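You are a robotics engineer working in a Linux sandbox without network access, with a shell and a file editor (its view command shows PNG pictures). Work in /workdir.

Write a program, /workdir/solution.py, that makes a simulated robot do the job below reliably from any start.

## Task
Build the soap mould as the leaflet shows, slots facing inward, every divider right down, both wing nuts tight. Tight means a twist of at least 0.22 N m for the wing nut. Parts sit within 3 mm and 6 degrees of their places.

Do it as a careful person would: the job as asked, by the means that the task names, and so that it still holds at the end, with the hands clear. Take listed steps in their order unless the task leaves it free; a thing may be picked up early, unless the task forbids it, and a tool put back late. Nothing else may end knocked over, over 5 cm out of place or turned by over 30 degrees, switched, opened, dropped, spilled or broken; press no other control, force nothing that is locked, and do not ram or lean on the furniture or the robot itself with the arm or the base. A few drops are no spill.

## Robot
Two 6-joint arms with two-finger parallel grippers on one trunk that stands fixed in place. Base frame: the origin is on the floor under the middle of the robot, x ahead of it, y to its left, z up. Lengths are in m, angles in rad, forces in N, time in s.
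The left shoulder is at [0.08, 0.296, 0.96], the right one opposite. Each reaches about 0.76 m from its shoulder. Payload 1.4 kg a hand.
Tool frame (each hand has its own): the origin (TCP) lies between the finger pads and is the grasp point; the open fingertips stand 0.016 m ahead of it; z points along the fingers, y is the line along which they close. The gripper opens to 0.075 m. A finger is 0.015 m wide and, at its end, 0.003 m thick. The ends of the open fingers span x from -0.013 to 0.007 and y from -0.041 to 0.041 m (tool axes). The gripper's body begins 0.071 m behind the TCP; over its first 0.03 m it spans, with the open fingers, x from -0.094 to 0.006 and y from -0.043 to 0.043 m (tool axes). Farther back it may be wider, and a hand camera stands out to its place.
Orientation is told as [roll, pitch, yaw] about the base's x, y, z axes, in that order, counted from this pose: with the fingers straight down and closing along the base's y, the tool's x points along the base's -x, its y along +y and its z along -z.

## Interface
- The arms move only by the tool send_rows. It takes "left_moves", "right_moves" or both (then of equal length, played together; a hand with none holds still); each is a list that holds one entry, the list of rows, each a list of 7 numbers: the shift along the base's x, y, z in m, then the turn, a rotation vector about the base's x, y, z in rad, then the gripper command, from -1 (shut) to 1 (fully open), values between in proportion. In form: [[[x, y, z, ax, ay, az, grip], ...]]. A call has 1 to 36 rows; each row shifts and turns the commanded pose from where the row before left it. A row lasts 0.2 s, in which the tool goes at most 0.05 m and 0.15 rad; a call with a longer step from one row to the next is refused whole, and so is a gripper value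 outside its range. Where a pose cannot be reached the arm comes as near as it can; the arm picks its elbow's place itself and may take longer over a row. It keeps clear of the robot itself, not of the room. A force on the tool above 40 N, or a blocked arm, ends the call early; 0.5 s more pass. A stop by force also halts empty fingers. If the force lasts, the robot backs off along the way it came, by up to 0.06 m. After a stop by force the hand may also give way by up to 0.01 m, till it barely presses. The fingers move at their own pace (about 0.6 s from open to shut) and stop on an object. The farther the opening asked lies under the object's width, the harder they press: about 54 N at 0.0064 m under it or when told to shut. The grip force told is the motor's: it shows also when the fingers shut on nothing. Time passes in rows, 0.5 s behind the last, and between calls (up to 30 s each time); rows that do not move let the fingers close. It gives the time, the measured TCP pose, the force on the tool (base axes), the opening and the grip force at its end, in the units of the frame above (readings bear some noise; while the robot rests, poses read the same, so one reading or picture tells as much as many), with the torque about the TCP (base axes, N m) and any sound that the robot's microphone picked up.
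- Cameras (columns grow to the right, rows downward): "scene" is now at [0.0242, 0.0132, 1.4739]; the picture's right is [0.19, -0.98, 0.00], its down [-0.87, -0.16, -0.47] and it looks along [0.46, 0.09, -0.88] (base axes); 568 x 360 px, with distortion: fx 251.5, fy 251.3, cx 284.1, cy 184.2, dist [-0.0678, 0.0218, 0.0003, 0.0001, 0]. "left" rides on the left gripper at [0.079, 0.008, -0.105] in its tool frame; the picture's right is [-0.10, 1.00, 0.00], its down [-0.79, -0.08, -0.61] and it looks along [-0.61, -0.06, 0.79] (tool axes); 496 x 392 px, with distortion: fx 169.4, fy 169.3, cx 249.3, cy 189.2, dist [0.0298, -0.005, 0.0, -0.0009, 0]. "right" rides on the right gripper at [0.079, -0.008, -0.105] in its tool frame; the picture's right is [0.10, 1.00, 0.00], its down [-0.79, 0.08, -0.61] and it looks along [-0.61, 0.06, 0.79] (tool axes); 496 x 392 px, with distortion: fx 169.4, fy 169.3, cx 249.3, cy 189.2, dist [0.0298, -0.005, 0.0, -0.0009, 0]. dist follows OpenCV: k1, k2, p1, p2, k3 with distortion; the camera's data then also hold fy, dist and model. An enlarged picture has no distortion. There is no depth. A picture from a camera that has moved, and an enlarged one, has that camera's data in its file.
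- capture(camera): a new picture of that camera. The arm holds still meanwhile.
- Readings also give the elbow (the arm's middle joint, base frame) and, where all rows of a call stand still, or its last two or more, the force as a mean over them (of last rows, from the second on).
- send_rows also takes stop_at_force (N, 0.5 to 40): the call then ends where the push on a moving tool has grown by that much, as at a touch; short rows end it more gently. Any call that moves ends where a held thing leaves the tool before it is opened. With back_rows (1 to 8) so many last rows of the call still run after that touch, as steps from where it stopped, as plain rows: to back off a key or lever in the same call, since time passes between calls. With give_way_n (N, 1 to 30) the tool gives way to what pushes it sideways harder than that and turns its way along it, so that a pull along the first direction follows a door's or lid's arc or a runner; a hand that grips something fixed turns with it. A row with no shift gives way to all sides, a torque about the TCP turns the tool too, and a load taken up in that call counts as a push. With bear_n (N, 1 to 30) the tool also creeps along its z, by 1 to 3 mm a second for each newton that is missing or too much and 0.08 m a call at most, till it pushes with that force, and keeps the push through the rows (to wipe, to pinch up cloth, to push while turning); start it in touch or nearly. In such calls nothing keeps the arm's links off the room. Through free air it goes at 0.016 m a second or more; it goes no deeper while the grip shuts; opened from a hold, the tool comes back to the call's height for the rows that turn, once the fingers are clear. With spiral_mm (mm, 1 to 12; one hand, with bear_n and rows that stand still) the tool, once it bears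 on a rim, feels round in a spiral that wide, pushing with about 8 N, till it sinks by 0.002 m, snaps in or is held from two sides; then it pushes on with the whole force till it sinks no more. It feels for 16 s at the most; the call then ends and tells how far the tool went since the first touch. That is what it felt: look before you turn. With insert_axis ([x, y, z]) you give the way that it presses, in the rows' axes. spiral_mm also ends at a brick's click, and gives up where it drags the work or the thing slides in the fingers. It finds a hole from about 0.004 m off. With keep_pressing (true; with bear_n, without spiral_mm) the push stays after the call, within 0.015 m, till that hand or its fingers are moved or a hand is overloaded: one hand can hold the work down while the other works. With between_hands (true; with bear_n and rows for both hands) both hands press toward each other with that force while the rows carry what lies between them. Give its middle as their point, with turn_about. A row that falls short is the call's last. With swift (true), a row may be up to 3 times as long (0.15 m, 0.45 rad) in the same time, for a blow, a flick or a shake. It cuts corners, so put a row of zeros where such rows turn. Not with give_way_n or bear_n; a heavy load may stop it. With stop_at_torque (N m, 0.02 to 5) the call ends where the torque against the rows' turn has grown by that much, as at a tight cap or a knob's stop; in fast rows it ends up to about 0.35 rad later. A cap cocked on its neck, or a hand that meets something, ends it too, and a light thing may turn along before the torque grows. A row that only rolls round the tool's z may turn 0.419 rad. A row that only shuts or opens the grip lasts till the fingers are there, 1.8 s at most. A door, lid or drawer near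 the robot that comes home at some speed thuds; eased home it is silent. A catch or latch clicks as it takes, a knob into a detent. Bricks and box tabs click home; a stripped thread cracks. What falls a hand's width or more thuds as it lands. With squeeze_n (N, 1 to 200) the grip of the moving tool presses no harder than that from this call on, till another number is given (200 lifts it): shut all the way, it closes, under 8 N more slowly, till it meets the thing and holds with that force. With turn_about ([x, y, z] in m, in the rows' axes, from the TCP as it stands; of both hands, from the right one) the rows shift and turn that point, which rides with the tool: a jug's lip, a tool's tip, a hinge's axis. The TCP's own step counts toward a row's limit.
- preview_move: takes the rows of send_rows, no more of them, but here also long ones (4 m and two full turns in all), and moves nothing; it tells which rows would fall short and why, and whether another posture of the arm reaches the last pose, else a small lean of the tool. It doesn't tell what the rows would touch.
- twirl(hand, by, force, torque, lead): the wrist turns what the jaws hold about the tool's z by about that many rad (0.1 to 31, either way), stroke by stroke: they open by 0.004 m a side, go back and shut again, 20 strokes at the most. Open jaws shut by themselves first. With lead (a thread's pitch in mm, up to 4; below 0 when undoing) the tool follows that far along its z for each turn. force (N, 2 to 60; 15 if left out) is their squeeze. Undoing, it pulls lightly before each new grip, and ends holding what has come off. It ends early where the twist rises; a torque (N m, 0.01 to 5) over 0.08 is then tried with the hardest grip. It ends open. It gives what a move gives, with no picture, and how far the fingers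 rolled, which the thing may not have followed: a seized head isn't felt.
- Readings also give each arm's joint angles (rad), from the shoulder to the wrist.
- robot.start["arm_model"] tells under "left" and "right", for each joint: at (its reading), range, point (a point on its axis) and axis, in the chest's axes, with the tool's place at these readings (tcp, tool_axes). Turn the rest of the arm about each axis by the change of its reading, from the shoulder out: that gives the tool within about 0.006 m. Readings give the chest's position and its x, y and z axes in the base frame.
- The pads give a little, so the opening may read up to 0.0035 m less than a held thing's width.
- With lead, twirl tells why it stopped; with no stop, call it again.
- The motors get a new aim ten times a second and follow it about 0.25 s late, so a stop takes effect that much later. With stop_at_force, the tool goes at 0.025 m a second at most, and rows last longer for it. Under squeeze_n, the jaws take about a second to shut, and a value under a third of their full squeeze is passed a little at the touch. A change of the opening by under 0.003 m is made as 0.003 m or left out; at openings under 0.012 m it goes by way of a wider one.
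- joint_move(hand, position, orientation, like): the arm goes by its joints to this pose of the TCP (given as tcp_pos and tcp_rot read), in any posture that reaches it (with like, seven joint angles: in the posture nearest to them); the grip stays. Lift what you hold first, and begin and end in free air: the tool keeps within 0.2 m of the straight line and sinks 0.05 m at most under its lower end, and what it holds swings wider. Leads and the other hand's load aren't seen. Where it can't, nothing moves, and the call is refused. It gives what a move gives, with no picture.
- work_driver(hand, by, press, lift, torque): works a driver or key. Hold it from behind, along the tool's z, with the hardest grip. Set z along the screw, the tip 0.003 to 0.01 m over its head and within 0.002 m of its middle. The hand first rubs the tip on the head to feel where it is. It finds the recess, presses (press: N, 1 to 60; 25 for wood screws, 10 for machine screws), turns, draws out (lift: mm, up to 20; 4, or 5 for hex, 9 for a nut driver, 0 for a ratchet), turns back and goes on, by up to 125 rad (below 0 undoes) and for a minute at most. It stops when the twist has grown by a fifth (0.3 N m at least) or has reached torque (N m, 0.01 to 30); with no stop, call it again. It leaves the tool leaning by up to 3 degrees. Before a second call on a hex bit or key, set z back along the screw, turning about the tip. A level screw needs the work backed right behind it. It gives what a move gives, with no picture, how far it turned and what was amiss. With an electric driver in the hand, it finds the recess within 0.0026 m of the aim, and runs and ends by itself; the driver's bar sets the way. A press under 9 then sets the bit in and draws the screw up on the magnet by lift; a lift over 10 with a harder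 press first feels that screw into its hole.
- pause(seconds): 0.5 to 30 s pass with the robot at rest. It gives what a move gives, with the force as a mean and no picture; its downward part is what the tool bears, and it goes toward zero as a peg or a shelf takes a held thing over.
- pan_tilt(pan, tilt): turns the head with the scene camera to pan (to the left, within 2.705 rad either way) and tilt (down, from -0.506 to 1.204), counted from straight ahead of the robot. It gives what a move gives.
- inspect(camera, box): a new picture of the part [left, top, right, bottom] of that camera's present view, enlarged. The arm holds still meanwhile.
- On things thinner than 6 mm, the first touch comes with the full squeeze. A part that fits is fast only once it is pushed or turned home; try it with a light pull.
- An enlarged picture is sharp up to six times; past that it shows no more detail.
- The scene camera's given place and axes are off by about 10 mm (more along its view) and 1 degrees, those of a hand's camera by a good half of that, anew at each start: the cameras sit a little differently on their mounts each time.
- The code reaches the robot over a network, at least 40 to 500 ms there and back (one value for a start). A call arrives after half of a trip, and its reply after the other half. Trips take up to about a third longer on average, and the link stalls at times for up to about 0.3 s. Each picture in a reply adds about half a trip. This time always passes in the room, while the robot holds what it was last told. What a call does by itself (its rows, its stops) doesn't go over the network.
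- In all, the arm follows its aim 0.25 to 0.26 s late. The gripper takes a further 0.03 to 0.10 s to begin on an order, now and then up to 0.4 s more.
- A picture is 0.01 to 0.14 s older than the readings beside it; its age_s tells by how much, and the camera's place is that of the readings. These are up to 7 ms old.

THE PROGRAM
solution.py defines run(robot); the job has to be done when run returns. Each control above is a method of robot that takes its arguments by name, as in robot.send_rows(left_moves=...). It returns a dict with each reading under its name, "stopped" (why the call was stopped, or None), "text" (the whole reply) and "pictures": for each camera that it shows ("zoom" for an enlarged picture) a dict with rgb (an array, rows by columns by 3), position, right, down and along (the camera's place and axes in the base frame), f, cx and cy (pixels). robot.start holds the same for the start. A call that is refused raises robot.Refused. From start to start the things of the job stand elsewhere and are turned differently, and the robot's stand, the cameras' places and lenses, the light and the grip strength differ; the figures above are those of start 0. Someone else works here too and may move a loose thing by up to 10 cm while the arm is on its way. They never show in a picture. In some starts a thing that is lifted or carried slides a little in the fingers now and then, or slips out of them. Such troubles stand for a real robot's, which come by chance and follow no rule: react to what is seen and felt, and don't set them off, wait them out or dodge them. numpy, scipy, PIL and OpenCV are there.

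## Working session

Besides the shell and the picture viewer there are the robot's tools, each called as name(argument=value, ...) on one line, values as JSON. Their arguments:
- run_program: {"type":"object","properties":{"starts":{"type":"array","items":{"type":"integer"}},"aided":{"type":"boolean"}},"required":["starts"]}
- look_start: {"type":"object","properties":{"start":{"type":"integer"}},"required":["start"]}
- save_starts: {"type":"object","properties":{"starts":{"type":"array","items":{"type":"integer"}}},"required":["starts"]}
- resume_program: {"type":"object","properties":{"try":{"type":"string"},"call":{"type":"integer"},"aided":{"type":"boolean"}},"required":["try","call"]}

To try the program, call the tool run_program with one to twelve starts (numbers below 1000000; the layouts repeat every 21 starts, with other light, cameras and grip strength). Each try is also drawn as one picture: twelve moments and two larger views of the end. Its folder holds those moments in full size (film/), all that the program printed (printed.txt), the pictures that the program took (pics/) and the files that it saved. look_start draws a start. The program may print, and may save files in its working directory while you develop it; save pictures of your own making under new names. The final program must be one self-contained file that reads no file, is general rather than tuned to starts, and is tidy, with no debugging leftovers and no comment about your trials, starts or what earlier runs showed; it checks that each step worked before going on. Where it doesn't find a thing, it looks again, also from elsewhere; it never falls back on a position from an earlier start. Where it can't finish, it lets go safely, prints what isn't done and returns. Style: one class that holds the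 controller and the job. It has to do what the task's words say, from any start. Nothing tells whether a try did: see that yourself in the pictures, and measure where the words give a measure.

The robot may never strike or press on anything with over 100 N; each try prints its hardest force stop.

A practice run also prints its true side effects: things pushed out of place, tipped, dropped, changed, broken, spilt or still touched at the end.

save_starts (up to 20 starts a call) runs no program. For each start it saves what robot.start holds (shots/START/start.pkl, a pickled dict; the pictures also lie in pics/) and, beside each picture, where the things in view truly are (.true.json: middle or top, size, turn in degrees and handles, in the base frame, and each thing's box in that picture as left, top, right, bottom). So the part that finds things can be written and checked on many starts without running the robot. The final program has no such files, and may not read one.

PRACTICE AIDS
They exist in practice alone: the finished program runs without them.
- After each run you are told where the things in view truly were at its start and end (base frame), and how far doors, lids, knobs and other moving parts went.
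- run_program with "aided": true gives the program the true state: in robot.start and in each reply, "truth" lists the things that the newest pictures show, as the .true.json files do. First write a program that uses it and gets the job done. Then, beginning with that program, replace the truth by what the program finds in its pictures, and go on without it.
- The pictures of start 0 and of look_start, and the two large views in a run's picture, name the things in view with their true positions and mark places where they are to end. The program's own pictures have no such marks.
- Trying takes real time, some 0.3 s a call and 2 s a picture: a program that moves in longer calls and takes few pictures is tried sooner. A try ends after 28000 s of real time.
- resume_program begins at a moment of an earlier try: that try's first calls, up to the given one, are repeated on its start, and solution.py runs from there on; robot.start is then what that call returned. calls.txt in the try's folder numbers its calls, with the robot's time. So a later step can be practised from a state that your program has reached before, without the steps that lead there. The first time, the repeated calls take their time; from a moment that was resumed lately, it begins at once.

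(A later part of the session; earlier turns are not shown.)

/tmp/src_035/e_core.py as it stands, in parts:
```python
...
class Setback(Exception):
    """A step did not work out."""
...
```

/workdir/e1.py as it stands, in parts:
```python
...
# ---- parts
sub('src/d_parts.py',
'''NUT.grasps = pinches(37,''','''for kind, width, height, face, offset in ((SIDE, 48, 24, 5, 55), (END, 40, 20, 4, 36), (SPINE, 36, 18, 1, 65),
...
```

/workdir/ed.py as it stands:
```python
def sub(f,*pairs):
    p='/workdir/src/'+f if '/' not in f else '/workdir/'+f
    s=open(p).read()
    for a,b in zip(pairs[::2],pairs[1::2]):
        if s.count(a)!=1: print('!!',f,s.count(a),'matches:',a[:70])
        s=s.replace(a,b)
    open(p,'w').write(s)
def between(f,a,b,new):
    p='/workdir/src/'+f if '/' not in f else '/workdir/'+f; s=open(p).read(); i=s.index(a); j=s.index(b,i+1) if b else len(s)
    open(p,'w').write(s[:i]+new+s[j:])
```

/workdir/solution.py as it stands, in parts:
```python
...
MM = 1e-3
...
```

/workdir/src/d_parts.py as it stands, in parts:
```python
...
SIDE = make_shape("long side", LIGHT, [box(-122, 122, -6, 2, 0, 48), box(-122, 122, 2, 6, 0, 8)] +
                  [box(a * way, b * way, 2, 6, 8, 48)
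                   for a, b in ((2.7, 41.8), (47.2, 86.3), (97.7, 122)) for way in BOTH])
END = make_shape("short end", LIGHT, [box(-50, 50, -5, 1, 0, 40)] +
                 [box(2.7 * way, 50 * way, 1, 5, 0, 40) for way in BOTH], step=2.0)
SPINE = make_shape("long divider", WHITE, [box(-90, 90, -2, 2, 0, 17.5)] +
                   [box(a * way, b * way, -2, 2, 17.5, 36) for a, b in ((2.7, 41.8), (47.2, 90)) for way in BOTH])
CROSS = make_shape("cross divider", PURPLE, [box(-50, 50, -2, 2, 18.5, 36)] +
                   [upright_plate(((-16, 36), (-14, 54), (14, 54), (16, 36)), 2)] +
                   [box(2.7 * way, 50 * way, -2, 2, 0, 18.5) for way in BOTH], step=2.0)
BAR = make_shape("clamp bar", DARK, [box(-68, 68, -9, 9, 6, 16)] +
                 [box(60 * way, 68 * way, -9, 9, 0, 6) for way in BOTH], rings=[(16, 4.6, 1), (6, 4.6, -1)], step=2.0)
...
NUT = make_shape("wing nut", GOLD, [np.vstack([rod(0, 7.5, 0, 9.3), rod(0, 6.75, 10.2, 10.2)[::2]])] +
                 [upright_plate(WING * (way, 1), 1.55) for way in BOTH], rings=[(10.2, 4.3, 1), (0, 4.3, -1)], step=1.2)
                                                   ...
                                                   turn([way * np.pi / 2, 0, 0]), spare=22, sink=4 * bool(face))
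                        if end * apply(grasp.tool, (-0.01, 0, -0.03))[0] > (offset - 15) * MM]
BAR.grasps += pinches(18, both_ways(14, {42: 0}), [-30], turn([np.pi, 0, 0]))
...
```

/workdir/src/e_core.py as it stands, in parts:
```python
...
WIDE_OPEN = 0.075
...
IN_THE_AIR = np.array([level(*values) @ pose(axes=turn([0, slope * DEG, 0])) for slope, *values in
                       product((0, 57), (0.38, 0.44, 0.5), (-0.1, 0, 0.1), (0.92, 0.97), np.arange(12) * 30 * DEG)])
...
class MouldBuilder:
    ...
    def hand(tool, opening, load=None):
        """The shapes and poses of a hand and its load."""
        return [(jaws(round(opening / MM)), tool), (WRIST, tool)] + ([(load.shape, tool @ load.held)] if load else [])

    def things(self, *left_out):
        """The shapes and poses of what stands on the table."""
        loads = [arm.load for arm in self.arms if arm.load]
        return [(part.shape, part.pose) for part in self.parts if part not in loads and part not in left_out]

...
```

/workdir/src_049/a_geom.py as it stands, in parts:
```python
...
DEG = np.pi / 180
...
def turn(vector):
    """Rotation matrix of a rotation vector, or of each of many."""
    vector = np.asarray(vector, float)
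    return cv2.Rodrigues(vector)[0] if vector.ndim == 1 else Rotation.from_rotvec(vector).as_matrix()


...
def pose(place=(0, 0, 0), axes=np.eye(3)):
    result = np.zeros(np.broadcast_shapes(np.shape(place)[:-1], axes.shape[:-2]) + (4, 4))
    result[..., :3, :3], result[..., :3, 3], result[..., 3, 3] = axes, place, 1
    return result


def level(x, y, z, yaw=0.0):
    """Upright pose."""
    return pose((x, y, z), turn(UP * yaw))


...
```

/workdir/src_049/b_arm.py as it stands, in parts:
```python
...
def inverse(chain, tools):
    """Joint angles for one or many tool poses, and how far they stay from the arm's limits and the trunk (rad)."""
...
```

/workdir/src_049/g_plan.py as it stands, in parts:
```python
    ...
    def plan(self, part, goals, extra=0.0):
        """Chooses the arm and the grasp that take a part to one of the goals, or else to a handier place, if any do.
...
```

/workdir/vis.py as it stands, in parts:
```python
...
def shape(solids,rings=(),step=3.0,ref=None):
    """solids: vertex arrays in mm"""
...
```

```bash
cd /workdir && export OMP_NUM_THREADS=1 && (python3 sim2.py 6 6 -v | cut -c1-200 | head; python3 sim2.py 12 12 -v | cut -c1-200 | head; python3 sim2.py 39 39 -v | cut -c1-200 | head -20)
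```

```text
plan short end [6.75 6.75 1.83] left slop [-0. -0. -0.] tip [ 28.87 -10.36  20.  ] tilt [30, -47] to [500. 100. 920.] -30
  approach miss [ 2.  -0.   3.5 -0.   0.   0. ] [ 4.9 -1.8 -0.8]
  width 0.039 0.04
6 short end 3 [520. 181.] 19 FAIL the short end cannot be handed over @fit_in>fetch>hold_out 5s {'pick': 1} [1.8]
plan short end [6.47 6.47 1.16] left slop [-0.  0. -0.] tip [-42.41  10.69  20.  ] tilt [-20, 52] to [500. 100. 970.] 30
  approach miss [-1.4  0.   3.8  0.  -0.   0. ] [-1.   0.6 -1.1]
  width 0.039 0.04
12 short end 1 [291. 445.] 169 FAIL the short end cannot be handed over @fit_in>fetch>hold_out 7s {'pick': 1} [1.2]
plan cross divider [7.08 7.08 0.44] right slop [0. 0. 0.] tip [-37. -15.  18.] tilt [0, 0] to [500. 100. 970.] -30
  approach miss [ 0. -0.  4. -0.  0.  0.] [-1.3  0.2 -1.5]
  width 0.035 0.036000000000000004
plan cross divider [14.63 14.63  7.27] left slop [0. 0. 0.] tip [-10.61   0.    52.02] tilt [45, 45] to [415.74 111.08 762.  ] -2
plan cross divider [12.85 12.85  5.49] left slop [0. 0. 0.] tip [-10.61   0.    52.02] tilt [45, 45] to [415.74 111.08 762.  ] -2
plan cross divider [11.44 11.44  4.89] left slop [0. 0. 0.] tip [-9.06  0.   53.22] tilt [38, 38] to [415.74 111.08 762.  ] -2
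plan cross divider [12.26 12.26  5.71] left slop [0. 0. 0.] tip [-9.06  0.   53.22] tilt [38, 38] to [415.74 111.08 762.  ] -2
plan cross divider [10.54 10.54  4.7 ] left slop [ 0. -0.  0.] tip [-7.13  0.   54.36] tilt [30, 30] to [415.74 111.08 762.  ] -2
plan cross divider [11.67 11.67  5.12] left slop [0. 0. 0.] tip [-9.06  0.   53.22] tilt [38, 38] to [415.74 111.08 762.  ] -2
plan cross divider [10.72 10.72  4.89] left slop [ 0. -0.  0.] tip [-7.13  0.   54.36] tilt [30, 30] to [415.74 111.08 762.  ] -2
plan cross divider [10.66 10.66  4.83] left slop [-0. -0.  0.] tip [-7.13  0.   54.36] tilt [30, 30] to [415.74 111.08 762.  ] -2
plan cross divider [9.69 9.69 4.63] left slop [0. 0. 0.] tip [-4.53  0.   55.38] tilt [20, 20] to [415.74 111.08 762.  ] -2
plan cross divider [9.49 9.49 4.43] left slop [-0.  0.  0.] tip [-4.53  0.   55.38] tilt [20, 20] to [415.74 111.08 762.  ] -2
plan cross divider [10.7  10.7   4.87] left slop [ 0. -0.  0.] tip [-7.13  0.   54.36] tilt [30, 30] to [415.74 111.08 762.  ] -2
plan cross divider [10.4  10.4   4.57] left slop [-0. -0.  0.] tip [-7.13  0.   54.36] tilt [30, 30] to [415.74 111.08 762.  ] -2
plan cross divider [12.91 12.91  5.55] left slop [0. 0. 0.] tip [-10.61   0.    52.02] tilt [45, 45] to [415.74 111.08 762.  ] -2
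plan cross divider [13.05 13.05  5.69] left slop [0. 0. 0.] tip [-10.61   0.    52.02] tilt [45, 45] to [415.74 111.08 762.  ] -2
plan cross divider [10.96 10.96  5.13] left slop [ 0. -0.  0.] tip [-7.13  0.   54.36] tilt [30, 30] to [415.74 111.08 762.  ] -2
plan cross divider [11.71 11.71  5.16] left slop [-0.  0. -0.] tip [-9.06  0.   53.22] tilt [38, 38] to [415.74 111.08 762.  ] -2
plan cross divider [10.32 10.32  4.49] left slop [-0. -0.  0.] tip [-7.13  0.   54.36] tilt [30, 30] to [415.74 111.08 762.  ] -2
```

```bash
cd /workdir && export OMP_NUM_THREADS=1 && cat > e_3.py <<'E'
from ed import *
between('e_core.py','IN_THE_AIR =','ASIDE =','''IN_THE_AIR = np.array([level(*values) @ pose(axes=turn([0, slope * DEG, 0])) for slope, *values in product(
    (0, 57, -57), (0.38, 0.45, 0.52), (-0.18, -0.09, 0, 0.09, 0.18), (0.92, 0.99), np.arange(12) * 30 * DEG)])
''')
between('h_hand.py','''        postures, room = inverse(arm.chain, IN_THE_AIR''','''        if not options:
            raise Setback(f"the {part.shape.name} cannot be handed''','''        tools = IN_THE_AIR @ inv(part.held)
        postures, room = inverse(arm.chain, tools)
        for k in np.flatnonzero(room > 0.06):
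            part.pose = IN_THE_AIR[k]
            if len(options) > 5 and part.pose[2, 2] < 0.9:
                break
            clear = self.room(self.hand(tools[k], WIDE_OPEN, part), self.things()) >= 0.03
            if clear and (plan := self.plan(part, goals, extra)):
                options.append((plan.cost + plan.strain + 0.15 / room[k], postures[k], plan))
''')
E
python3 e_3.py; python3 build.py x/e9.py; (timeout 570 python3 sim2.py 0 19 > sim_a.txt 2>&1 &  timeout 570 python3 sim2.py 26 45 > sim_b.txt 2>&1; wait); cat sim_a.txt sim_b.txt | cut -c1-190
```

```text
0 short end 3 [446. 224.] -66 ok 27s {'pick': 2} [1.2, 0.8]
1 cross divider 3 [ 391. -182.] -162 ok 16s {'pick': 2} [1.5, 0.7]
2 long side 1 [463. 263.] -89 ok 20s {'drag long s': 1, 'pick': 2} [2.4, 2.9]
3 cross divider 1 [ 498. -107.] -104 ok 18s {'pick': 2} [0.9, 0.7]
4 cross divider 3 [ 389. -191.] -122 ok 19s {'pick': 2} [1.9, 0.6]
5 long side 3 [403. 203.] 145 ok 24s {'pick': 2} [1.0, 2.7]
6 short end 3 [520. 181.] 19 FAIL the short end cannot be handed over @fit_in>fetch>hold_out 9s {'pick': 1} [1.8]
7 short end 3 [586. 325.] 92 ok 28s {'pick': 2} [4.6, 1.0]
8 cross divider 1 [ 379. -210.] 48 ok 20s {'pick': 2} [4.5, 3.1]
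9 long side 3 [316. 309.] 96 ok 17s {'pick': 2} [1.4, 1.9]
10 short end 3 [537. 250.] -175 ok 21s {'pick': 3} [1.2, 0.9, 0.4]
11 cross divider 1 [ 515. -125.] 53 ok 13s {'pick': 2} [0.9, 0.7]
12 short end 1 [291. 445.] 169 ok 16s {'pick': 2} [1.2, 1.8]
13 cross divider 3 [ 511. -215.] -173 ok 9s {'pick': 2} [1.2, 0.6]
14 clamp bar 2 [ 413. -386.] 57 ok 9s {'pick': 2} [1.0, 3.0]
15 long side 3 [524. 369.] 94 ok 25s {'pick': 3} [1.6, 0.8, 1.8]
16 long divider 3 [ 639. -198.] 65 ok 11s {'drag long d': 1, 'pick': 2} [1.2, 0.6]
17 clamp bar 2 [484. 204.] 30 ok 10s {'pick': 2} [5.0, 3.1]
18 cross divider 1 [ 458. -261.] -32 ok 9s {'pick': 2} [1.2, 0.6]
19 long side 1 [250. 267.] -111 ok 40s {'pick': 2} [0.8, 5.4]
26 short end 1 [684. 118.] -66 ok 17s {'drag short ': 1, 'pick': 2} [1.2, 1.3]
27 long side 3 [398. 388.] -94 ok 23s {'pick': 2} [3.5, 3.7]
28 clamp bar 2 [490. 183.] 64 ok 10s {'pick': 2} [1.0, 2.9]
29 short end 1 [653. 320.] 8 ok 19s {'pick': 2} [1.2, 1.7]
30 short end 1 [359. 287.] 85 ok 31s {'pick': 2} [0.9, 0.8]
31 cross divider 3 [ 579. -112.] -105 ok 14s {'pick': 2} [3.8, 0.6]
32 cross divider 1 [ 643. -207.] 17 ok 11s {'pick': 2} [1.2, 0.6]
33 cross divider 1 [ 524. -204.] 73 ok 14s {'pick': 2} [0.6, 1.5]
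34 cross divider 1 [ 406. -100.] 177 ok 17s {'pick': 2} [1.3, 0.8]
35 short end 1 [380. 274.] -150 ok 25s {'pick': 2} [1.2, 0.8]
36 cross divider 1 [497. -46.] -47 ok 26s {'drag cross ': 2, 'pick': 2} [2.7, 0.7]
37 clamp bar 2 [471. 490.] 88 ok 8s {'pick': 3} [1.5, 3.2, 0.8]
38 clamp bar 3 [511. 322.] -23 ok 33s {'pick': 2} [0.9, 0.7]
39 cross divider 3 [ 426. -137.] -49 ok 15s {'pick': 2} [0.4, 4.4]
40 cross divider 3 [ 402. -211.] -88 ok 9s {'pick': 2} [2.0, 0.6]
41 clamp bar 2 [373. 209.] -25 ok 10s {'pick': 2} [3.6, 2.9]
42 long side 3 [423. 364.] 109 ok 11s {'pick': 2} [1.5, 3.8]
43 long side 3 [463. 355.] -117 ok 16s {'pick': 2} [0.9, 3.8]
44 long side 1 [386. 323.] 59 ok 22s {'pick': 2} [0.9, 2.7]
45 long side 3 [421. 336.] -107 ok 18s {'pick': 2} [0.9, 3.8]
```

```bash
cd /workdir && export OMP_NUM_THREADS=1 && cat > e_3.py <<'E'
from ed import *
sub('d_parts.py','(offset - 15) * MM','(offset - 13) * MM')
between('x/e10.py','SCEN=','def run','''SCEN=[[(SIDE,.6),(END,.4),(CROSS,.4)],[(SIDE,.85),(SPINE,.6),(BAR,.5)],[(END,.3),(CROSS,.3),(BAR,.3)],[(END,.6),(SPINE,.3),(CROSS,.6)],[(SPINE,.85),(BAR,.7),(NUT,.5)],[(CROSS,.5),(BAR,.8),(NUT,.3)],
      [(SIDE,.4),(END,.9),(CROSS,.2)],[(END,.75),(CROSS,.9)],[(SPINE,.15),(CROSS,.75)],[(END,.2),(CROSS,.65),(NUT,.6)],[(SPINE,.75),(NUT,.75)],[(SIDE,.2),(SPINE,.4),(NUT,.9)]]
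MAXT=7
''')
E
python3 e_3.py; python3 build.py x/e9.py; python3 sim2.py 6 6; cat x/tag.txt; echo "b 0 1 2 3 4 5 6 7 8 9 10 11" > x/tag.txt; python3 build.py x/e10.py; python3 -m pyflakes solution.py 2>/dev/null | head; python3 names.py 2>/dev/null | tail -5
```

```text
6 short end 3 [520. 181.] 19 ok 47s {'pick': 3} [0.4, 1.2, 0.5]
a 0 1 2 3 4 5 6 7 8 9 10 11
unused other in watch
unused placed in free_seats
unused fresh in run
missing attrs set() unused methods {'build', '__init__'}
unused globals ['_', 'time', 'KEEP']
```

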